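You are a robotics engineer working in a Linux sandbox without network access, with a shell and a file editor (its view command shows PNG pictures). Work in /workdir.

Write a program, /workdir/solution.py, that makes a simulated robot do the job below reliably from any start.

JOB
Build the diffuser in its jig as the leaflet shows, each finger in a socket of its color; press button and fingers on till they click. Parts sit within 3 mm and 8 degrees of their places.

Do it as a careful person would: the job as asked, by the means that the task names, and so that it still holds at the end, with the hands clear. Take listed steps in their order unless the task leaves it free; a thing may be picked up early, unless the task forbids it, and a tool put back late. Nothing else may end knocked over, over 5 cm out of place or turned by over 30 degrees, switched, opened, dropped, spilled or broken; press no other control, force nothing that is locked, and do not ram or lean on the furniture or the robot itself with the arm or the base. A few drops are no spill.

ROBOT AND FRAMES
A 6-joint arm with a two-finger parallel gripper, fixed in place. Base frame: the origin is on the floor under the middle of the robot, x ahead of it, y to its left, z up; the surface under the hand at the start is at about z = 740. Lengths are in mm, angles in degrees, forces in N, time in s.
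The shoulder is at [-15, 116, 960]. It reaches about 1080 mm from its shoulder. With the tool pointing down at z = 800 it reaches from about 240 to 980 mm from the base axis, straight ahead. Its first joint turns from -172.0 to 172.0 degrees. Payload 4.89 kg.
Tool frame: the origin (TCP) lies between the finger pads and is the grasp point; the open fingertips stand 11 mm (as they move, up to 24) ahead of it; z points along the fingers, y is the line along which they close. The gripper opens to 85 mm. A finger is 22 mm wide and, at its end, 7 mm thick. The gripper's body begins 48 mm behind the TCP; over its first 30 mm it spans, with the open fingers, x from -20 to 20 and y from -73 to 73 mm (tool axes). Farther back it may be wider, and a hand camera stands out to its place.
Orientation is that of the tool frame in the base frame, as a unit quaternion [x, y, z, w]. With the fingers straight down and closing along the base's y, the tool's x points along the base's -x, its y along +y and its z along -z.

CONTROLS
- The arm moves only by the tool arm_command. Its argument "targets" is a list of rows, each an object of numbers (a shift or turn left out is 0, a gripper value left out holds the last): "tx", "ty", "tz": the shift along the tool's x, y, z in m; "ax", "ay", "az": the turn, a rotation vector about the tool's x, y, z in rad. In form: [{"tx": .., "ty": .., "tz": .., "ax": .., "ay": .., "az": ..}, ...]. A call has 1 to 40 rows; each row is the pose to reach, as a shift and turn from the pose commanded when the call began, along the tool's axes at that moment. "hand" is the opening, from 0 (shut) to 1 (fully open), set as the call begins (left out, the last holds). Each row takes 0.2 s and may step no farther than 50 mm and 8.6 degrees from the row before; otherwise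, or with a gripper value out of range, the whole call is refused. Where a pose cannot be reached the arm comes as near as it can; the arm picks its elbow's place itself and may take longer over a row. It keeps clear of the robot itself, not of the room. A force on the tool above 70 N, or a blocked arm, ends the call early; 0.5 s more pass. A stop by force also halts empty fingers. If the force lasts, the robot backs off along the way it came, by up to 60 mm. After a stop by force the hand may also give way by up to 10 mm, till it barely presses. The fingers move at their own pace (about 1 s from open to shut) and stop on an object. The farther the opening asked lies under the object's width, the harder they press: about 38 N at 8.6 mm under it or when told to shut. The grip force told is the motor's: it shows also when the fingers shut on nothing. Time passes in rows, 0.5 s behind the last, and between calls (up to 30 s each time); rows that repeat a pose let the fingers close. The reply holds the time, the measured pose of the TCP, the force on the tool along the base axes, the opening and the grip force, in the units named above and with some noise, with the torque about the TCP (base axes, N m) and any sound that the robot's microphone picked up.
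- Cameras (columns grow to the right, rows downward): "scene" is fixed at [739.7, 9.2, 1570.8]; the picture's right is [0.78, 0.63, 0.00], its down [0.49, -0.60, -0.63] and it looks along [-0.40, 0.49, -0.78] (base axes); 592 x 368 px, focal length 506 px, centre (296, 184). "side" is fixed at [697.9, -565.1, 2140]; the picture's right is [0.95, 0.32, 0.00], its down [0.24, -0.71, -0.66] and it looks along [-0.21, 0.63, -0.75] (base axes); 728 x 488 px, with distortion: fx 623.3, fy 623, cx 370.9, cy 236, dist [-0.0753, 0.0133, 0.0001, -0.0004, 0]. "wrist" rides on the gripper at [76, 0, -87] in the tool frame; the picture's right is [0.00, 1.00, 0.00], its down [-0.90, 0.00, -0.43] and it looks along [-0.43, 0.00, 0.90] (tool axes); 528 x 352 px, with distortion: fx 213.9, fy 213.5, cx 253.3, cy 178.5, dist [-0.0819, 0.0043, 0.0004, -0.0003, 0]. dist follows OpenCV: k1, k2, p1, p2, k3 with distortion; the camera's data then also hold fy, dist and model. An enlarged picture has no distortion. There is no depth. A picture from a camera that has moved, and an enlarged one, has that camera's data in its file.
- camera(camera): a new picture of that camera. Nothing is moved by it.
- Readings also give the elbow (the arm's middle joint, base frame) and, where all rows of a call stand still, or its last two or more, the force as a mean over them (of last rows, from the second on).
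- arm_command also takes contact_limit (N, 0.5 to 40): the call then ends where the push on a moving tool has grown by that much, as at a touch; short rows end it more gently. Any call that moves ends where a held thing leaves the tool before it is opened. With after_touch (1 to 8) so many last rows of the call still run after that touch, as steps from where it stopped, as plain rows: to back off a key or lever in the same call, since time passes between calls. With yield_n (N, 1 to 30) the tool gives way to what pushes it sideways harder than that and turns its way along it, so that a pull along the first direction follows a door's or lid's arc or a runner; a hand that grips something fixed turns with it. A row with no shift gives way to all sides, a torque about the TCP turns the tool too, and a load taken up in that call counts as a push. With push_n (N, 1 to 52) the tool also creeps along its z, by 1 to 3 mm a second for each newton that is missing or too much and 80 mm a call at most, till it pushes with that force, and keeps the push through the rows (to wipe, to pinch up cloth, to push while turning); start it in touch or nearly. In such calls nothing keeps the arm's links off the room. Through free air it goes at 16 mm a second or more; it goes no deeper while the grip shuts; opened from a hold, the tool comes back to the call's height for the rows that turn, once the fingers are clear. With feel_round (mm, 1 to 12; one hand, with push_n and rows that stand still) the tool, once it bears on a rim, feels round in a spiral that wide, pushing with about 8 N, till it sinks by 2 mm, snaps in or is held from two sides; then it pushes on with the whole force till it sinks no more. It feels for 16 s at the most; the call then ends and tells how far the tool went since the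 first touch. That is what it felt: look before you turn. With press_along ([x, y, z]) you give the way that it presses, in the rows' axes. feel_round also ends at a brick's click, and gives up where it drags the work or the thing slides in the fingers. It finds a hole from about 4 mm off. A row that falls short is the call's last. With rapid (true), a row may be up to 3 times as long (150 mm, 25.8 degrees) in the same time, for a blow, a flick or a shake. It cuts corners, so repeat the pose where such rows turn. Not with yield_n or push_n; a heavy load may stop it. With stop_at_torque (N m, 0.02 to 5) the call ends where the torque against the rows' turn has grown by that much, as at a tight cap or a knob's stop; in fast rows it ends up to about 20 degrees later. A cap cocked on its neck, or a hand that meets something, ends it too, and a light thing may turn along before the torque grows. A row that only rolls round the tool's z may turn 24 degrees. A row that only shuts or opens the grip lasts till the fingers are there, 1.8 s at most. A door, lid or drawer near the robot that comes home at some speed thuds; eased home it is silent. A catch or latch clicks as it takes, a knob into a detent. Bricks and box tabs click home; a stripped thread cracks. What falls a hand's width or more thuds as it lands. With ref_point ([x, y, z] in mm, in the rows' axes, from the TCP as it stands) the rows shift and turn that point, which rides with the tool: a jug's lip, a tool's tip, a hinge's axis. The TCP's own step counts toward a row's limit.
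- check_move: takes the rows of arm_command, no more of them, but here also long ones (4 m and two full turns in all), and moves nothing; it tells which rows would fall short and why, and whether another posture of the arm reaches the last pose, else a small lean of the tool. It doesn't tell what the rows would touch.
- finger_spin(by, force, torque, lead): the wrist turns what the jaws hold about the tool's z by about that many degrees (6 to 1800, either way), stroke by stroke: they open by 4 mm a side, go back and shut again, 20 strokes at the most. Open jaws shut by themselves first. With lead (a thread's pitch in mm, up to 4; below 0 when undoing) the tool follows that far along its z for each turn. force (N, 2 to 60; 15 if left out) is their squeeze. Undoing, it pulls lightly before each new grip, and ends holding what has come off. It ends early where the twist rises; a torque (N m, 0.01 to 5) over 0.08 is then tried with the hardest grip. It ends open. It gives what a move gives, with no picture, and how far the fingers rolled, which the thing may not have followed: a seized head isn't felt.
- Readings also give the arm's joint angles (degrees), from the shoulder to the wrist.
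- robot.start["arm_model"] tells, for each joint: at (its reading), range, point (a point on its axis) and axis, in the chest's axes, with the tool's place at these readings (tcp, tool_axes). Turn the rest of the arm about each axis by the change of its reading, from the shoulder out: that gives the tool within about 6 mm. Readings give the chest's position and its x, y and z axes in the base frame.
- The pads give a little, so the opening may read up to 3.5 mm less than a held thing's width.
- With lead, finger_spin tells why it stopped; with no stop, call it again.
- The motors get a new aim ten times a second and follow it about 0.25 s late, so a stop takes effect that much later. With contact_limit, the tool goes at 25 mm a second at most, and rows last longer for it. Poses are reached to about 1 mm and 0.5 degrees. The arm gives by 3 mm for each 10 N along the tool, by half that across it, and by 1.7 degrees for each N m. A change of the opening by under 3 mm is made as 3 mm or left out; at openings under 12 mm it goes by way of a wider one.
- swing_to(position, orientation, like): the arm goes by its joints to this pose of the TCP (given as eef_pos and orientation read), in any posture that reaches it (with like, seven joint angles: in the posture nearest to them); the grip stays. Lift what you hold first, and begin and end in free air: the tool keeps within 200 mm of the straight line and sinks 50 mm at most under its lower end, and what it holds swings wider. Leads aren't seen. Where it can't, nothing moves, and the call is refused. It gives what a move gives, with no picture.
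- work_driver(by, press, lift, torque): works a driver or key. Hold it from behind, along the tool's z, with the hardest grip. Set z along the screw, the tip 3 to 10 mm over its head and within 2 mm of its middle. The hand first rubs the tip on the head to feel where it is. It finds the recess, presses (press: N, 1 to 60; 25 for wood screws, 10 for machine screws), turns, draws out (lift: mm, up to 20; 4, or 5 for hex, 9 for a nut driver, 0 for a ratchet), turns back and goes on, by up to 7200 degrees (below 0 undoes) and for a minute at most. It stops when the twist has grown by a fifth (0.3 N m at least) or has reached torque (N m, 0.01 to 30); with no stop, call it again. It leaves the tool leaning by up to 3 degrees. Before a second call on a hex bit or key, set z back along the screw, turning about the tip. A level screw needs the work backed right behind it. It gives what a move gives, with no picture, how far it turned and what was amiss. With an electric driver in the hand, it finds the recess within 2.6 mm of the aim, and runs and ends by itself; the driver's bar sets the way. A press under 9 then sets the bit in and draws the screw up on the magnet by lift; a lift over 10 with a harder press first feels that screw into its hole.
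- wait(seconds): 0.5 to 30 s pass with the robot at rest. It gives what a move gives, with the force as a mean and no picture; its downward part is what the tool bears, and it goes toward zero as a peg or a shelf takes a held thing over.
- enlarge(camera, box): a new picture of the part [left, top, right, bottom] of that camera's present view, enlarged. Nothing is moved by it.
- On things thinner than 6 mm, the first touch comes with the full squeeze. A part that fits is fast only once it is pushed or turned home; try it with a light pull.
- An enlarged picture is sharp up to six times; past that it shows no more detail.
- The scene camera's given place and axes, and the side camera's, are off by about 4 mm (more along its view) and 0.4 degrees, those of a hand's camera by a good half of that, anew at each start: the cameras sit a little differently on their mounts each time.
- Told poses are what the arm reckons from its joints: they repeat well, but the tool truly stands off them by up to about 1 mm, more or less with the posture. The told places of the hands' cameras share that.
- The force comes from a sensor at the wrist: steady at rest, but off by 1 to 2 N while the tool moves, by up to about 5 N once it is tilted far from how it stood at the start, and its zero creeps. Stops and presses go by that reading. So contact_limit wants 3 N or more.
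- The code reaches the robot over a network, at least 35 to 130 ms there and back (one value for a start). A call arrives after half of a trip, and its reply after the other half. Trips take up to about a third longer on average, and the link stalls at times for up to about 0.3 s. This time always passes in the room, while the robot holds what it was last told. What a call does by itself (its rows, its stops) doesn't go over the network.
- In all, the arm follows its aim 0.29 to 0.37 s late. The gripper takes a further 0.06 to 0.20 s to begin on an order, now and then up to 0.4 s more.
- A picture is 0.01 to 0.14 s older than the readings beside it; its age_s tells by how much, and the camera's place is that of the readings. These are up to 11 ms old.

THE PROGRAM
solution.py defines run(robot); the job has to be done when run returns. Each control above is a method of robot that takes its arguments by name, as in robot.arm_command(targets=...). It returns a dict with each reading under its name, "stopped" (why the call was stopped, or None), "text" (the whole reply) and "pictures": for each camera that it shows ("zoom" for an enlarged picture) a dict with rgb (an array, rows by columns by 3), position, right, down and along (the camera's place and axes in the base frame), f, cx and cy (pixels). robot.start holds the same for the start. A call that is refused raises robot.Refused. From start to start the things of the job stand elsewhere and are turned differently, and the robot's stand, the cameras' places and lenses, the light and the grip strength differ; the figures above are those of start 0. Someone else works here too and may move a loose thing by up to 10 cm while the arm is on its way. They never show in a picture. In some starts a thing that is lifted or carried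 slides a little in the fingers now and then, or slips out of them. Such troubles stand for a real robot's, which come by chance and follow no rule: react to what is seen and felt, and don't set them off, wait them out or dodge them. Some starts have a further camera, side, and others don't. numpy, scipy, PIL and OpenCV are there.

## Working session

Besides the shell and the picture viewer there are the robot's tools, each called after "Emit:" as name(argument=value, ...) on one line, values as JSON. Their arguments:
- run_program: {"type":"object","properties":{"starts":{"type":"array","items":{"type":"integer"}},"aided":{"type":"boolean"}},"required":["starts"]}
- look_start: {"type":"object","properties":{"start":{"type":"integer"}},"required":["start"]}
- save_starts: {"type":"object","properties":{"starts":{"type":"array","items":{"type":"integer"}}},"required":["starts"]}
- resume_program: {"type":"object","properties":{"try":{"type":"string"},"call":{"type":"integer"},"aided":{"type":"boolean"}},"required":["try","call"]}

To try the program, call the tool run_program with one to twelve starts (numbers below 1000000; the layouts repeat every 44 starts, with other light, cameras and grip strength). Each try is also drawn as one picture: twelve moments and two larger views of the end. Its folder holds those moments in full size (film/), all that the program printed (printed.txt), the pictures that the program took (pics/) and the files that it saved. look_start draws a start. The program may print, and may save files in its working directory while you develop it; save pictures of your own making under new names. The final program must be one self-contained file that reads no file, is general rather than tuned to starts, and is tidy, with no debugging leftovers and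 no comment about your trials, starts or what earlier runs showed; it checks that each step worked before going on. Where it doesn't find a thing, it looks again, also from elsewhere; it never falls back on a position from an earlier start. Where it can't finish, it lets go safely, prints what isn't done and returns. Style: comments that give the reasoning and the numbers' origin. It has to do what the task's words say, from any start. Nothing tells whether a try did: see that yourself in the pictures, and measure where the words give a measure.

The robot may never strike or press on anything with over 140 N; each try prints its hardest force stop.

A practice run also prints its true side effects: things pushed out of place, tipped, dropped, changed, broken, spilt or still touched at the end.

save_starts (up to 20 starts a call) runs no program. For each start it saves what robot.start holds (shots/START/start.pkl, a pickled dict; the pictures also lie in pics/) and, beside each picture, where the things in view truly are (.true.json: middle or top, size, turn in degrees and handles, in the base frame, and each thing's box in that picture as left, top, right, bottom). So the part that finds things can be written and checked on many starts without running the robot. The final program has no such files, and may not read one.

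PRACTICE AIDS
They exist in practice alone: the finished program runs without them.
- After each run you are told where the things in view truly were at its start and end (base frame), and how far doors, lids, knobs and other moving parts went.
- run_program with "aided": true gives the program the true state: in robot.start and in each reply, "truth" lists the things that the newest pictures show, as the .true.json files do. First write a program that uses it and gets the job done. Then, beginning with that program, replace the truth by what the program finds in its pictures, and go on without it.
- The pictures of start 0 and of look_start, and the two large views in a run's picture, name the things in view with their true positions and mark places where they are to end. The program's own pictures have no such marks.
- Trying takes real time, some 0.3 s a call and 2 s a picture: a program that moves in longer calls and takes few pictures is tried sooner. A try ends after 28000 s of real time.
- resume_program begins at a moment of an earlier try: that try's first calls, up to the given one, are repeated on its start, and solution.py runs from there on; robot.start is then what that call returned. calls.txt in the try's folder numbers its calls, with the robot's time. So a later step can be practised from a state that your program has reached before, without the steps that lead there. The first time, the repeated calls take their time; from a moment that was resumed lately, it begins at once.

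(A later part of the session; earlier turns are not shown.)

```bash
cd /workdir/dev/src; cat 10_head.py 20_vision.py
```

```text
"""Builds the hair-dryer diffuser in its jig.

The leaflet's order is: bowl (it stands in the jig), air baffle over the post,
face plate, centre button, three long pink fingers, three short teal fingers.

The hand's camera does the measuring; it is first calibrated on the six holes
of the finger rack. Fingers lie on the bench but go in upright, so each one is
taken with a leaning hand, swung upright, stood in the rack, and taken again
from above for a straight push into its socket.

Lengths are in mm, angles in degrees, forces in N. Sizes of parts and of the
station were measured in calibrated close-ups; sizes of the hand come from its
description and from photographs of it.
"""
import contextlib
import copy
import itertools
from dataclasses import dataclass, replace
from functools import cached_property, lru_cache, partial

import cv2
import numpy as np
from scipy import ndimage
from scipy.optimize import least_squares
from scipy.spatial.transform import Rotation

UP = np.array([0.0, 0.0, 1.0])
NOMINAL_TABLE = 740.0       # from the task; refined by the calibration

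# Heights are over the bench top.
RACK_TOP, RACK_HALF, RACK_HOLE = 12.0, np.array([41.0, 66.0]), 5.3
RACK_HOLES = np.array([(x, y, RACK_TOP) for y in (-50, 0, 50) for x in (25, -25)])
RIM_TOP, RIM_RADIUS, RIM_INSIDE, POST_TOP = 92.0, 61.4, 58.6, 112.0
PLATE_FACE, PLATE_RADIUS, SOCKET_CIRCLE, SOCKET_RING = 8.0, 58.5, 40.0, 9.4
PEG, FINGER_RADIUS = 8.0, 7.0
# Height of each part's underside when it is home.
SEAT = {"baffle": 56.5, "plate": 79.0, "button": 101.5}
FACE_HOME = SEAT["plate"] + PLATE_FACE

# Outlines as (height, radius). A finger's heights count from its shoulder.
FINGER_PEG = {"pink": [(-8, 3.1), (-6.5, 4.4), (0, 4.4)],
              "teal": [(-8, 2.1), (-6.5, 3.4), (0, 3.4)]}
FINGER_BODY = {"pink": [(0, 6.9), (12, 6.9), (24, 5.9), (34, 4.7), (35.6, 3.1)],
               "teal": [(0, 6.9), (11.5, 6.9), (18, 5.7), (23.7, 4.1), (24.7, 2.6)]}
BUTTON_BODY = [(0, 10.8), (13.5, 11), (16.3, 9), (17.4, 0.5)]
# The long finger rests on its taper, tip down; the short one lies level.
FINGER_DIP = {"pink": 5.0, "teal": 0.0}
FINGER_TOP = {colour: body[-1][0] for colour, body in FINGER_BODY.items()}
FINGERS = ("pink", "teal")
ORDER = ("baffle", "plate", "button") + FINGERS
# Height of the middle of each part, peg included.
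MIDDLE = {"baffle": 12.5, "plate": 11.0, "button": 8.7, **{c: (FINGER_TOP[c] - PEG) / 2 for c in FINGERS}}
# What the pads close on in an upright part: its width, how low they may go (3 to 4 mm
# over the flange or floor), and the height of its middle.
HUB = {"baffle": (16, 7.0, 14.0), "plate": (24, 11.0, 16.0), "button": (22, 3.5, 9.0),
       "pink": (14, 3.0, 8.0), "teal": (14, 3.0, 8.0)}
# Things as obstacles: tubes about their axis, as (bottom, top, inner radius, outer radius).
# The bowl is a cone on a collar, so it overhangs the bench.
SOLIDS = {"bowl": [(0, 45, 0, 41), (45, 55, 0, 49), (55, 65, 0, 56), (65, SEAT["plate"], 0, RIM_RADIUS),
                   (65, RIM_TOP, RIM_INSIDE, RIM_RADIUS), (0, POST_TOP, 0, 4)],
          "baffle": [(0, 3, 0, 24), (3, 25, 0, 8)],
          "plate": [(0, PLATE_FACE, 0, PLATE_RADIUS), (PLATE_FACE, 22, 0, 12)],
          "button": [(0, 17.4, 0, 11)],
          **{c: [(-PEG, 0, 0, FINGER_PEG[c][-1][1]), (0, FINGER_TOP[c], 0, FINGER_RADIUS)] for c in FINGERS}}
NAMES = {"baffle": "air baffle", "plate": "face plate", "button": "centre button",
         "pink": "long finger", "teal": "short finger"}


class Setback(Exception):
    """A step did not work out; it may be tried again."""


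class GiveUp(Exception):
    """The job cannot be finished."""


def heading(angle):
    return np.array([np.cos(np.radians(angle)), np.sin(np.radians(angle)), 0.0])


def bearing(vector):
    return float(np.degrees(np.arctan2(vector[1], vector[0])))


def wrap(angle, period=360.0):
    return (angle + period / 2) % period - period / 2


def norm(vectors):
    return np.linalg.norm(vectors, axis=-1)


def angle_between(a, b):
    return float(np.degrees(np.arctan2(norm(np.cross(a, b)), a @ b)))


def turn(degrees):
    return Rotation.from_rotvec(np.radians(degrees)).as_matrix()


def level(point, z):
    return np.array([point[0], point[1], z], float)


# ---------------------------------------------------------------- pictures

class View:
    """A picture with its camera; mount is the camera's shift and turn from its told pose."""

    def __init__(self, picture, mount=np.zeros(6), white=np.ones(3)):
        self.told_p = np.array(picture["position"], float)
        axes = np.array([picture["right"], picture["down"], picture["along"]], float).T
        self.told_R = Rotation.from_matrix(axes).as_matrix()
        self.focal = np.array([picture["f"], picture.get("fy") or picture["f"]], float)
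        self.centre = np.array([picture["cx"], picture["cy"]], float)
        self.dist = picture.get("dist")
        self.rgb = (np.asarray(picture["rgb"]) / white).astype(np.float32)
        self.size = np.array(self.rgb.shape[1::-1])
        self.remount(mount)

    def remount(self, mount):
        self.p = self.told_p + self.told_R @ mount[:3]
        self.R = self.told_R @ turn(mount[3:])

    def depth(self, points):
        return (points - self.p) @ self.R[:, 2]

    def project(self, points):
        local = (points - self.p) @ self.R
        x, y = np.moveaxis(local[..., :2] / np.maximum(local[..., 2:], 1e-3), -1, 0)
        if self.dist is not None:
            k1, k2, p1, p2, k3 = self.dist
            rr = np.minimum(x * x + y * y, 3.5)     # the lens model folds back farther out
            k = 1 + k1 * rr + k2 * rr ** 2 + k3 * rr ** 3
            x, y = (x * k + 2 * p1 * x * y + p2 * (rr + 2 * x * x),
                    y * k + 2 * p2 * x * y + p1 * (rr + 2 * y * y))
        return self.centre + self.focal * np.stack([x, y], -1)

    def shows(self, points, margin=0.0):
        pixel = self.project(points)
        return ((pixel > margin) & (pixel < self.size - margin)).all(-1)

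    def sample(self, pixels):
        """Colours at a grid of pixel positions; NaN outside the picture."""
        x, y = np.moveaxis(np.clip(pixels - 0.5, -9, 9999).astype(np.float32), -1, 0)
        return cv2.remap(self.rgb, x.copy(), y.copy(), cv2.INTER_LINEAR, borderValue=(np.nan,) * 3)

    def blank(self, points):
        """Takes what lies behind a convex body out of the picture."""
        hull = cv2.convexHull(np.rint(np.clip(self.project(points), -5e3, 5e3)).astype(np.int32))
        self.rgb[cv2.fillConvexPoly(np.zeros(self.rgb.shape[:2], np.uint8), hull, 1) > 0] = np.nan

    def without(self, bodies, rim=2.0):
        """A copy with these bodies (their points) and a rim round them taken out."""
        view = copy.deepcopy(self)
        for points in bodies:
            view.blank(swollen(points, rim))
        return view

    def from_above(self, centre, half, step):
        """The level plane through centre, to scale: its colours and its points."""
        ticks = np.arange(-half, half + step / 2, step)
        x, y = np.meshgrid(ticks, ticks)
        points = centre + np.stack([x, y, 0 * x], -1)
        return self.sample(self.project(points)), points


def swollen(points, rim):
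    return np.concatenate([points + shift for shift in rim * np.r_[np.eye(3), -np.eye(3)]])


def tone(rgb, name):
    """How much of a part's colour a pixel has. Pink is told from the red box by its blue."""
    r, g, b = np.moveaxis(rgb, -1, 0)
    if name == "pink":
        return np.minimum(r - g, 3 * (b - g))
    if name == "teal":
        return np.minimum(g - r, b - r)
    return -g if name == "dark" else g


def purity(rgb, name):
    """Tone apart from brightness: about 0.27 on a finger, under 0.05 on bench and mats."""
    return np.nan_to_num(tone(rgb, name) / (rgb.sum(-1) + 0.1))


def disc(radius):
    return cv2.getStructuringElement(cv2.MORPH_ELLIPSE, (2 * round(radius) + 1,) * 2)


def blobs(mask, points, smallest, largest):
    """The points of each connected patch whose area (mm2) lies within the limits."""
    labels, _ = ndimage.label(mask)
    cell = norm(points[0, 1] - points[0, 0]) ** 2
    found = []
    for number, window in enumerate(ndimage.find_objects(labels), 1):
        patch = points[window][labels[window] == number]
        if smallest <= len(patch) * cell <= largest:
            found.append(patch)
    return found


def dark_spots(rgb, points, across, ratio):
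    """Mask of spots up to so many mm across that are darker than all round them."""
    step = norm(points[0, 1] - points[0, 0])
    green = cv2.GaussianBlur(np.nan_to_num(rgb[..., 1]), (0, 0), 0.7)
    ground = cv2.morphologyEx(green, cv2.MORPH_CLOSE, disc(across / 2 / step))
    return (green < ratio * ground) & np.isfinite(rgb[..., 1])


# ------------------------------------------------------ fitting the models

def lathe(profile, at=(0.0, 0.0)):
    """Points on the circles of a round piece about the z axis."""
    angle = np.linspace(0, 2 * np.pi, 72, endpoint=False)
    return np.concatenate([np.c_[at[0] + r * np.cos(angle), at[1] + r * np.sin(angle), z + 0 * angle]
                           for z, r in profile])


def socket_offset(index):
    """Socket 0 is pink and lies on the plate's x axis; the colours alternate."""
    return SOCKET_CIRCLE * heading(60 * index)


def socket_colour(index):
    return ("pink", "teal")[index % 2]


# A model is a list of convex pieces, each with the tone that is higher inside
# its outline than outside ("any" where that depends on what lies behind).
MODELS = {
    "hole": [(lathe([(0, RACK_HOLE)]), "dark")],
    "bowl": [(lathe([(RIM_TOP, RIM_INSIDE)]), "dark"), (lathe([(RIM_TOP, RIM_RADIUS)]), "any")],
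    "baffle": [(lathe([(25, 4.5)]), "dark"), (lathe([(25, 8)]), "any"), (lathe([(0, 24), (3, 24)]), "any")],
    "button": [(lathe(BUTTON_BODY), "dark")],
    "plate": [(lathe([(PLATE_FACE, SOCKET_RING)], socket_offset(k)), socket_colour(k)) for k in range(6)],
    **{c: [(lathe(FINGER_PEG[c]), c), (lathe(FINGER_BODY[c]), c)] for c in FINGERS},
}


@dataclass(eq=False)
class Thing:
    """A part and its pose: p is the middle of its underside (a finger's shoulder), R's z its axis."""
    kind: str
    p: np.ndarray
    R: np.ndarray
    match: float = 0.0      # share of the model's outline that the picture confirmed

    @property
    def axis(self):
        return self.R[:, 2]

    @property
    def upright(self):
        return self.axis[2] > 0.94

    @property
    def middle(self):
        return self.place(MIDDLE[self.kind] * UP)

    def moved(self, change):
        """After a shift along and a turn about its own axes."""
        return Thing(self.kind, self.p + self.R @ change[:3], self.R @ turn(change[3:]))

    def place(self, points):
        return self.p + points @ self.R.T

    def own(self, points):
        """Points in its own coordinates."""
        return (points - self.p) @ self.R

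    def carried_by(self, tool):
        """From the tool's coordinates to the room's."""
        return Thing(self.kind, tool.place(self.p), tool.R @ self.R, self.match)

    def seen_from(self, tool):
        """From the room's coordinates to the tool's."""
        return Thing(self.kind, tool.own(self.p), tool.R.T @ self.R, self.match)


def outline(view, thing):
    """Points along the model's visible outline: (own coordinates, outward normals, tone) a piece."""
    pieces = MODELS[thing.kind]
    pixels = [view.project(thing.place(points)).astype(np.float32) for points, _ in pieces]
    hulls = [cv2.convexHull(pixel, returnPoints=False)[:, 0] for pixel in pixels]
    scale = view.focal[0] / view.depth(thing.p)
    for k, (points, name) in enumerate(pieces):
        loop = np.append(hulls[k], hulls[k][0])
        edges = np.diff(pixels[k][loop], axis=0)
        run = np.append(0, np.cumsum(norm(edges)))
        at = np.linspace(0, run[-1], int(np.clip(run[-1] / scale / 0.8, 24, 120)), endpoint=False)
        own = np.stack([np.interp(at, run, column) for column in points[loop].T], -1)
        edge = edges[np.searchsorted(run, at, "right") - 1]
        normals = np.c_[edge[:, 1], -edge[:, 0]] / norm(edge)[:, None]
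        pixel = view.project(thing.place(own))
        normals *= np.sign(((pixel - pixel.mean(0)) * normals).sum(1))[:, None]
        keep = np.ones(len(own), bool)
        if thing.kind in FINGERS:           # peg and body each cover a stretch of the other
            other = pixels[1 - k][hulls[1 - k]]
            keep = np.array([cv2.pointPolygonTest(other, tuple(u), True) < -0.4 * scale for u in pixel])
        if keep.any():
            yield own[keep], normals[keep], name


def find_edges(view, thing, span):
    """Seeks the picture's edge within span mm of each outline point.

    Gives the points, their normals, the edge pixels, px per mm, which are real edges,
    and which are in sight at all.
    """
    found = []
    offsets = np.arange(-span - 1, span + 1.01, 0.05)
    for own, normals, name in outline(view, thing):
        world = thing.place(own)
        scale = view.focal[0] / view.depth(world)
        line = view.project(world)[:, None] + (normals * scale[:, None])[:, None] * offsets[:, None]
        colours = view.sample(line)
        blur = max(0.2, 1.2 / scale.mean()) / 0.05
        slope = -ndimage.gaussian_filter1d(tone(colours, name), blur, axis=1, order=1)
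        in_sight = np.isfinite(slope[:, len(offsets) // 2])
        slope = np.nan_to_num(abs(slope) if name == "any" else slope)
        peaks = (slope[:, 1:-1] >= slope[:, :-2]) & (slope[:, 1:-1] > slope[:, 2:])
        best = 1 + (slope[:, 1:-1] * peaks * np.exp(-0.5 * (offsets[1:-1] / span) ** 2)).argmax(1)
        rows = np.arange(len(own))
        # An edge is a step of at least 3.5 % of the bench's white; grain stays under that.
        step = slope[rows, best] * blur * np.sqrt(2 * np.pi)
        found.append((own, normals, line[rows, best], scale, in_sight & (step > 0.035), in_sight))
    return [np.concatenate(column) for column in zip(*found)]


def track(views, guess, freedom, spans=(3.0, 1.5, 0.8, 0.6)):
    """Fits a thing's outline to the pictures' edges.

    freedom is how far the guess may be off: mm along, then degrees about, its own axes.
    """
    change, freedom = np.zeros(6), np.array(freedom, float)
    for span in spans:
        edges = [find_edges(view, guess.moved(change), span) for view in views]
        real, in_sight = (np.concatenate([e[k] for e in edges]) for k in (4, 5))

        def gaps(trial):
            thing = guess.moved(trial)
            return np.concatenate([((view.project(thing.place(own)) - seen) * normals).sum(1) / scale
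                                   for view, (own, normals, seen, scale, _, _) in zip(views, edges)])

        def errors(trial):
            # Far edges belong to something else and count for less and less. Neighbouring
            # points err alike, so each is trusted to 0.5 mm only against the guess.
            gap, soft = gaps(trial)[real], span / 3
            return np.append(np.sign(gap) * soft * np.sqrt(np.log1p((gap / soft) ** 2)) / 0.5,
                             trial / freedom)

        change = least_squares(errors, change, x_scale=np.minimum(freedom, 1), max_nfev=15).x
    thing = guess.moved(change)
    thing.match = float(np.sum(real & (abs(gaps(change)) < 0.4)) / max(in_sight.sum(), len(real) / 4))
    return thing


# Freedoms of a thing that stands, of a plate, of a finger that lies (its x is down), and of anything.
STANDING, FLAT = (9, 9, 0.1, 0.1, 0.1, 0.1), (9, 9, 0.1, 0.1, 0.1, 20)
LYING, FREE = (0.1, 9, 9, 30, 0.2, 0.1), (9, 9, 9, 30, 30, 5)
# On the post; the button's one outline cannot tell height and lean as well.
ON_POST = {"baffle": (3, 3, 9, 3, 3, 0.1), "plate": (3, 3, 9, 3, 3, 9), "button": (2, 2, 0.1, 0.1, 0.1, 0.1)}


def resting_freedom(part):
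    return FLAT if part.kind == "plate" else STANDING if part.upright else LYING


def lying_finger(colour, shoulder, angle, floor):
    """A finger at rest on a floor, its tip toward angle."""
    dip = FINGER_DIP[colour]
    rise = FINGER_RADIUS * np.cos(np.radians(dip)) + FINGER_BODY[colour][1][0] * np.sin(np.radians(dip))
    return Thing(colour, level(shoulder, floor + rise), turn(angle * UP) @ turn([0, 90 + dip, 0]))


def floor_under(finger):
    """The floor that a finger would lie flat on."""
    return finger.p[2] - lying_finger(finger.kind, finger.p, 0, 0.0).p[2]


def lies_flat(finger):
    return abs(angle_between(finger.axis, UP) - 90 - FINGER_DIP[finger.kind]) < 4


def finger_along(colour, middle, axis):
    R = turn(bearing(axis) * UP) @ turn([0, angle_between(axis, UP), 0])
    return Thing(colour, middle - MIDDLE[colour] * R[:, 2], R)


def end_for_end(finger):
    """The other way in which a lying finger's patch of colour can be read."""
    shoulder = finger.place(2 * MIDDLE[finger.kind] * UP)
    return lying_finger(finger.kind, shoulder, bearing(-finger.axis), floor_under(finger))


def fingers_from_silhouettes(views, rough):
    """Likely poses of a finger that may stand, lie or lean any way, from views of two sides."""
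    colour, patches = rough.kind, []
    for view in views:
        mask = ndimage.binary_opening(purity(view.rgb, colour) > 0.12, disc(2))
        if not mask.any():
            return []
        labels, _ = ndimage.label(mask)
        pixels = np.argwhere(mask)[:, ::-1] + 0.5
        # The patch with the most colour within a finger's length of where it is expected.
        reach = 25 * view.focal[0] / view.depth(rough.middle)
        weights = np.exp(-(norm(pixels - view.project(rough.middle)) / reach) ** 2)
        pixels = pixels[labels[mask] == np.bincount(labels[mask], weights).argmax()]
        patches.append(pixels[::len(pixels) // 200 + 1])
    middle = least_squares(lambda p: np.concatenate([view.project(p) - patch.mean(0) for view, patch in zip(views, patches)]),
                           rough.middle).x
    # The finger is a row of balls here. They should cover the patches, and lie on them.
    heights = np.linspace(-PEG + 3, FINGER_TOP[colour] - 3, 10)
    radii = np.interp(heights, *np.transpose(FINGER_PEG[colour] + FINGER_BODY[colour]))
    random = np.random.default_rng(0)
    axes, middles = random.normal(size=(600, 3)), middle + random.normal(0, 2, (600, 3))
    for spread in (0.3, 0.15, 0.08, 0.0):
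        axes /= norm(axes)[:, None]
        balls = middles[:, None] + (heights - MIDDLE[colour])[:, None] * axes[:, None]
        scores = 0
        for view, patch in zip(views, patches):
            centres, scale = view.project(balls), view.focal[0] / view.depth(middle)
            gaps = norm(centres[:, :, None] - patch) / scale
            colours = view.sample(centres)
            scores += (gaps < radii[:, None] + 0.5).any(1).mean(1)
            scores += np.where(np.isfinite(colours[..., 0]), purity(colours, colour) > 0.12, 0.7).mean(1)
        best = np.repeat(np.argsort(-scores)[:20], 30)
        axes = axes[best] + random.normal(0, spread, (600, 3))
        middles = middles[best] + random.normal(0, 12 * spread, (600, 3))
    return [finger_along(colour, middles[k], way * axes[k]) for k in (0, 150, 300) for way in (1, -1)]
```

```bash
cd /workdir/dev/src; cat 25_spotting.py 30_arm.py
```

```text
# ------------------------------------------------- spotting things from afar

def spot_rack(view, table, robot_at):
    """The rack, a 2 x 3 grid of holes in a board paler than its mat, or None."""
    middle = view.p + view.R[:, 2] * (table + RACK_TOP - view.p[2]) / view.R[2, 2]
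    step = max(0.8, 0.7 * view.depth(middle) / view.focal[0])
    rgb, points = view.from_above(middle, 400 * step, step)
    spots = np.reshape([patch.mean(0) for patch in blobs(dark_spots(rgb, points, 24, 0.75), points, 35, 260)], (-1, 3))
    board = np.array([(x, y, RACK_TOP) for x in (-33, 0, 33) for y in (-60, -25, 25, 60)])
    around = np.array([(x, y, 0) for x in (-56, 0, 56) for y in (-82, -25, 25, 82) if x or abs(y) > 80])
    best, best_score = None, 0.0
    for a, b in zip(*np.nonzero(abs(norm(spots[:, None] - spots) - 50) < 4)):
        R = turn((bearing(spots[b] - spots[a]) - 90) * UP)
        if R[:, 1] @ (spots[a] - robot_at) < 0:     # its y axis is the one that leads away from the robot
            continue
        for hole in RACK_HOLES[:4]:
            rack = Thing("rack", spots[a] - R @ hole, R)
            gaps = norm(rack.place(RACK_HOLES)[:, None] - spots)
            hits = gaps.min(1) < 5
            if hits.sum() < 4:                      # fingers may stand in a hole or two
                continue
            pale, dim = (np.nan_to_num(view.sample(view.project(rack.place(grid))[None])[0, :, 1])
                         for grid in (board, around))
            contrast = np.percentile(pale, 20) / (np.median(dim) + 1e-3)
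            score = hits.sum() + min(contrast, 2)
            if contrast > 1.25 and score > best_score:
                seen, own = spots[gaps.argmin(1)][hits], RACK_HOLES[hits]
                twist = np.sum(((seen - seen.mean(0)) @ [1, 1j, 0]) * np.conj((own - own.mean(0)) @ [1, 1j, 0]))
                R_fit = turn(np.degrees(np.angle(twist)) * UP)
                best, best_score = Thing("rack", seen.mean(0) - R_fit @ own.mean(0), R_fit), score
    return best


def spot_plates(rgb, points, floor):
    """Plates, by their ring of pink and teal sockets 40 mm apart."""
    rings = {colour: np.reshape([patch.mean(0) for patch in blobs(purity(rgb, colour) > 0.1, points, 70, 340)], (-1, 3))
             for colour in FINGERS}
    found = []
    for pink in rings["pink"]:
        for teal in rings["teal"][abs(norm(rings["teal"] - pink) - SOCKET_CIRCLE) < 4]:
            for side in (120, -120):
                angle = bearing(teal - pink) + side
                plate = Thing("plate", level(pink - SOCKET_CIRCLE * heading(angle), floor), turn(angle * UP))
                hits = sum(norm((rings[socket_colour(k)] - plate.place(socket_offset(k)))[:, :2]).min() < 6
                           for k in range(6))
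                if hits >= 4 and all(norm(other.p - plate.p) > 30 for other in found):
                    found.append(plate)
    return found


@lru_cache(maxsize=None)
def finger_stencil(colour, angle):
    """A lying finger from above at 1 px a mm, shoulder in the middle: positive on it, negative round it."""
    shape = np.zeros((81, 81), np.uint8)
    finger = lying_finger(colour, np.zeros(3), angle, 0.0)
    for points, _ in MODELS[colour]:
        corners = np.rint((finger.place(points)[:, :2] + 40) * 16).astype(np.int32)
        cv2.fillConvexPoly(shape, cv2.convexHull(corners), 1, shift=4)
    border = cv2.dilate(shape, disc(3)) - shape
    return ((shape - 0.6 * border) / shape.sum()).astype(np.float32)


def spot_fingers(rgb, points, colour, floor):
    """Lying fingers in a top view at 1 px a mm. A patch may hold several that touch."""
    labels, _ = ndimage.label(purity(rgb, colour) > 0.12)
    found = []
    for number, window in enumerate(ndimage.find_objects(labels), 1):
        window = tuple(slice(max(side.start - 5, 0), side.stop + 5) for side in window)
        mask, places = (labels[window] == number).astype(np.float32), points[window]
        while 150 < mask.sum() < 1900:      # from half a short finger to three long ones
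            scores = [cv2.filter2D(mask, -1, finger_stencil(colour, angle), borderType=cv2.BORDER_CONSTANT)
                      for angle in range(0, 360, 10)]
            k, row, column = np.unravel_index(np.argmax(scores), np.shape(scores))
            if scores[k][row, column] < 0.55:
                break
            found.append(lying_finger(colour, places[row, column], 10 * k, floor))
            mask[distance_to(found[-1], places) < 2] = 0
    return found


def spot_strays(rgb, points, floor, smallest):
    """Patches of a finger's colour of any shape; each is taken for a finger on its peg for now."""
    return [Thing(colour, level(patch.mean(0), floor + PEG), np.eye(3)) for colour in FINGERS
            for patch in blobs(ndimage.binary_opening(purity(rgb, colour) > 0.12, disc(2)), points, smallest, 1200)]


def socket_filled(view, socket):
    """An empty socket has a dark mouth in its coloured ring; a finger covers it."""
    mouth, ring = (np.nanmedian(tone(view.sample(view.project(socket.place(lathe([(0, radius)])))[None]), socket.kind))
                   for radius in (1.0, SOCKET_RING - 1))
    return bool(mouth > 0.4 * ring)


def spot_standing_fingers(view, holes):
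    """Fingers that stand in these holes: their colour shows all along the axis."""
    found = []
    for hole in holes:
        for colour in FINGERS:
            pixels = view.project(hole + np.linspace(0, FINGER_TOP[colour], 8)[:, None] * UP)
            if np.mean(purity(view.sample(pixels[None]), colour) > 0.12) > 0.8:
                found.append(Thing(colour, hole, np.eye(3)))
    return found


def round_blobs(mask, points, smallest, largest):
    return [patch.mean(0) for patch in blobs(mask, points, smallest, largest)
            if norm(patch - patch.mean(0)).max() < 1.6 * np.sqrt(len(patch) / np.pi)]


def spot_buttons(rgb, points, floor):
    """The button is darker than the bench. Its gloss can be as bright as the mat, but is grey."""
    smooth = cv2.GaussianBlur(np.nan_to_num(rgb), (0, 0), 1.0)
    green = smooth[..., 1] / (smooth.mean(-1) + 0.01) - 1      # about 0.09 on the mat
    mat = cv2.morphologyEx(green, cv2.MORPH_CLOSE, disc(20))
    grey = (mat > 0.05) & (green < 0.4 * mat) & (smooth[..., 1] < 0.8) & np.isfinite(rgb[..., 1])
    mask = ndimage.binary_opening(ndimage.binary_fill_holes(dark_spots(rgb, points, 40, 0.6) | grey), disc(7))
    mask = ndimage.binary_propagation(ndimage.binary_erosion(mask & (abs(green) < 0.05), disc(4)), mask=mask)
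    return [Thing("button", level(middle, floor), np.eye(3)) for middle in round_blobs(mask, points, 280, 800)]


def spot_baffles(rgb, points, floor):
    """The baffle shows best by its dark bore (64 mm2) in a pale hub."""
    colourless = np.maximum(purity(rgb, "pink"), purity(rgb, "teal")) < 0.12
    mask = dark_spots(rgb, points, 13, 0.5) & ndimage.binary_erosion(colourless, disc(4))
    return [Thing("baffle", level(middle, floor), np.eye(3)) for middle in round_blobs(mask, points, 30, 100)]


def box_distance(excess):
    """Signed distance from a box, given by how much points exceed it along each axis."""
    return norm(np.maximum(excess, 0)) + np.minimum(excess.max(-1), 0)


def distance_to(thing, points):
    own = thing.own(points)
    r, z = norm(own[..., :2]), own[..., 2]
    return np.min([box_distance(np.stack([np.maximum(r - outer, inner - r) if inner else r - outer,
                                          np.maximum(bottom - z, z - top)], -1))
                   for bottom, top, inner, outer in SOLIDS[thing.kind]], axis=0)


def solid_points(thing):
    return thing.place(lathe([(z, outer) for bottom, top, _, outer in SOLIDS[thing.kind] for z in (bottom, top)])[::3])


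# ------------------------------------------------------------ hand and arm

FULL_OPENING, PAD_HALF = 85.0, 11.0
CAMERA_AT = np.array([75.7, 0.0, -87.0])
TIP_LINE = 0.06     # the fingertips show from 3.5 degrees under the camera's axis on


@dataclass(frozen=True, eq=False)
class Pose:
    """A tool pose with the closing line level.

    yaw is the heading of the camera's side; it is not wrapped, so that a move
    never turns through the last joint's stop. tilt swings the fingers toward
    that heading, which lifts the camera.
    """
    p: np.ndarray
    yaw: float
    tilt: float = 0.0

    @cached_property
    def R(self):
        ahead = heading(self.yaw)
        return np.c_[ahead, np.cross(-UP, ahead), -UP] @ turn([0, self.tilt, 0])

    def shifted(self, shift):
        return Pose(self.p + shift, self.yaw, self.tilt)

    def at(self, point):
        return Pose(np.array(point, float), self.yaw, self.tilt)

    def place(self, points):
        return self.p + points @ self.R.T

    def own(self, points):
        return (points - self.p) @ self.R

    def line_to(self, goal, step=45.0, angle=8.0):
        """Evenly spaced poses up to goal; the defaults stay under a row's 50 mm and 8.6 degrees."""
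        swing = np.hypot(goal.yaw - self.yaw, goal.tilt - self.tilt)
        count = max(1, int(np.ceil(max(norm(goal.p - self.p) / step, swing / angle))))
        return [Pose(self.p + t * (goal.p - self.p), self.yaw + t * (goal.yaw - self.yaw),
                     self.tilt + t * (goal.tilt - self.tilt)) for t in np.arange(1, count + 1) / count]


def tip_lead(opening):
    """How far the fingertips stand ahead of the TCP; they swing on 57.5 mm links (checked by touch)."""
    return np.sqrt(57.5 ** 2 - (opening / 2 - 5.7) ** 2) - 33.4


def tip_drop(opening, tilt):
    """How far the pads' lowest corner lies under the TCP."""
    return tip_lead(opening) * np.cos(np.radians(tilt)) + PAD_HALF * abs(np.sin(np.radians(tilt)))


def box_points(low, high, spacing):
    ticks = [np.linspace(a, b, int(np.ceil((b - a) / spacing)) + 1) for a, b in zip(low, high)]
    return np.stack(np.meshgrid(*ticks), -1).reshape(-1, 3)


@lru_cache(maxsize=None)
def hand_points(opening):
    """Points over the hand's surface in tool coordinates: (the pads' ends, all the rest)."""
    gap, tip = opening / 2, tip_lead(opening)
    pad = box_points([-PAD_HALF, gap, tip - 8], [PAD_HALF, gap + 7, tip], 4)
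    # Sections of a finger as (z, half width, inner y, outer y), from pad to housing.
    sections = np.array([(tip - 8, 11, gap, gap + 14), (tip - 36, 12, gap, gap + 15),
                         (tip - 48, 20, gap, gap + 31), (-68, 20, 10, max(66, gap + 31)),
                         (-92, 20, 10, max(66, gap + 31))])
    links = []
    for z in np.arange(sections[0, 0], sections[-1, 0], -7):
        half, inner, outer = (np.interp(-z, -sections[:, 0], sections[:, k]) for k in (1, 2, 3))
        links += [(x, y, z) for x in (-half, 0, half) for y in (inner, (inner + outer) / 2, outer)]
    mirror = np.array([1, -1, 1])
    housing = lathe([(-64, 22)] + [(z, 39) for z in range(-85, -200, -22)])[::4]
    camera = CAMERA_AT + box_points([-14, -14, -27], [14, 14, 1], 14) @ turn([0, -25.5, 0]).T
    back_box = box_points([-58, -13, -122], [-36, 13, -72], 13)
    return np.r_[pad, pad * mirror], np.r_[links, links * mirror, housing, camera, back_box]


class Linkage:
    """Closed-form reach of the elbow-up arm, with its lengths taken from the arm model."""

    def __init__(self, start):
        model = start["arm_model"]
        chest = np.array(start["chest position"], float)
        points, tcp = chest + np.array(model["point"]), chest + np.array(model["tcp"])
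        self.base = points[0]
        out, side = heading(model["at"][0]), heading(model["at"][0] + 90)
        flat = [np.array([(p - self.base) @ out, p[2]]) for p in points]
        self.upper, self.fore = norm(flat[3] - flat[1]), norm(flat[4] - flat[3])
        self.offset = (points[6] - self.base) @ side
        self.tool = (tcp - points[5]) @ np.array(model["tool_axes"])[2]
        wrist = tcp - self.tool * np.array(model["tool_axes"])[2]
        self.link = norm(wrist - points[5])

    def homeward(self, point):
        """The yaw with the last joint in mid-range: the camera faces the robot."""
        return bearing(point - self.base) + 172

    def wrist(self, pose):
        """Middles of the three wrist housings, or None if the pose is out of easy reach."""
        x, _, z = pose.R.T
        last = pose.p - self.tool * z
        spoke = (last - self.base)[:2]
        if norm(spoke) < 1.3 * self.offset:
            return None
        swing = bearing(spoke) - np.degrees(np.arcsin(self.offset / norm(spoke)))
        side = heading(swing + 90)
        link = np.cross(side, z)
        if norm(link) < 0.45:       # within 27 degrees of the wrist's singular pose
            return None
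        link /= norm(link)
        middle = last + self.link * link
        span = np.hypot((middle - self.base) @ heading(swing), middle[2] - self.base[2])
        bend = (span ** 2 - self.upper ** 2 - self.fore ** 2) / (2 * self.upper * self.fore)
        roll = np.degrees(np.arctan2(np.cross(link, x) @ z, link @ x))
        # The elbow's range is 2 to 164 degrees and the last joint's +-175; keep inside.
        if not np.cos(np.radians(152)) < bend < np.cos(np.radians(11)) or abs(roll) > 169:
            return None
        return np.array([last, middle, middle - self.offset * side])


class Arm:
    """Sends poses as rows and keeps track of the commanded pose that rows count from."""

    def __init__(self, robot):
        self.robot = robot
        self.reading = robot.start
        self.linkage = Linkage(robot.start)
        self.opening = self.width
        self.clicked = False
        self.pose = Pose(self.p, self.linkage.homeward(self.p))
        self.resume_from_reading()

    @property
    def p(self):
        return np.array(self.reading["eef_pos"], float)

    @property
    def width(self):
        return float(self.reading["gripper_width"])

    @property
    def force(self):
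        return np.array(self.reading["contact_force"], float)

    @property
    def tool(self):
        """The pose as read; it lies up to 1 mm off the commanded one."""
        return Thing("tool", self.p, Rotation.from_quat(self.reading["orientation"]).as_matrix())

    def resume_from_reading(self):
        self.R = self.tool.R
        yaw = self.pose.yaw + wrap(bearing(self.R[:, 1]) + 90 - self.pose.yaw)
        self.pose = Pose(self.p, yaw, float(np.degrees(np.arctan2(self.R[:, 2] @ heading(yaw), -self.R[2, 2]))))

    def rows(self, poses):
        return [dict(zip(("tx", "ty", "tz", "ax", "ay", "az"),
                         map(float, np.r_[(pose.p - self.pose.p) @ self.R / 1000,
                                          Rotation.from_matrix(self.R.T @ pose.R).as_rotvec()])))
                for pose in poses]

    def send(self, poses, **options):
        """Runs the poses; False if the arm was stopped or fell short on the way."""
        for first in range(0, len(poses), 40):
            part = poses[first:first + 40]
            self.reading = self.robot.arm_command(targets=self.rows(part), **options)
            heard = [line for line in self.reading["text"].splitlines() if line.startswith("heard")]
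            self.clicked |= any("snap" in line or "click" in line for line in heard)
            # A load bends the arm off its aim; without one, such a gap means that it fell short.
            short = norm(self.p - part[-1].p) > 8 and norm(self.force) < 6 and first + 40 >= len(poses)
            if self.reading["stopped"] or short or "out of reach" in self.reading["text"]:
                self.stopped_on(part)
                return False
            self.pose, self.R = part[-1], part[-1].R
        return True

    def stopped_on(self, poses):
        """After a touch the commanded pose lies on the rows' line, else it is the measured one."""
        way = poses[-1].p - self.pose.p
        if "lies on" in self.reading["text"] and norm(way) > 0:
            self.pose = self.pose.shifted(way * ((self.p - self.pose.p) @ way) / (way @ way))
        else:
            self.resume_from_reading()

    def set_hand(self, opening):
        """Opens to so many mm, or shuts with 0. The call lasts till the fingers are there."""
        if opening == 0 or abs(opening - self.width) > 1:
            self.send([self.pose], hand=opening / FULL_OPENING)
        self.opening = self.width

    def slide(self, point, step=12.0):
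        """A short straight move that ends at rest."""
        goal = self.pose.at(point)
        return self.send(self.pose.line_to(goal, step) + [goal])

    def feel(self, point, limit, step=5.0):
        """Goes straight toward point; True if it met a push of limit N on the way."""
        return not self.send(self.pose.line_to(self.pose.at(point), step), contact_limit=limit)

    def centre_on(self, point):
        """Takes out the sideways part of the arm's standing error, as far as joint friction lets it."""
        for _ in range(3):
            error = level(point - self.p, 0)
            if norm(error) < 0.55:
                break
            self.slide(self.pose.p + 0.8 * error)
```

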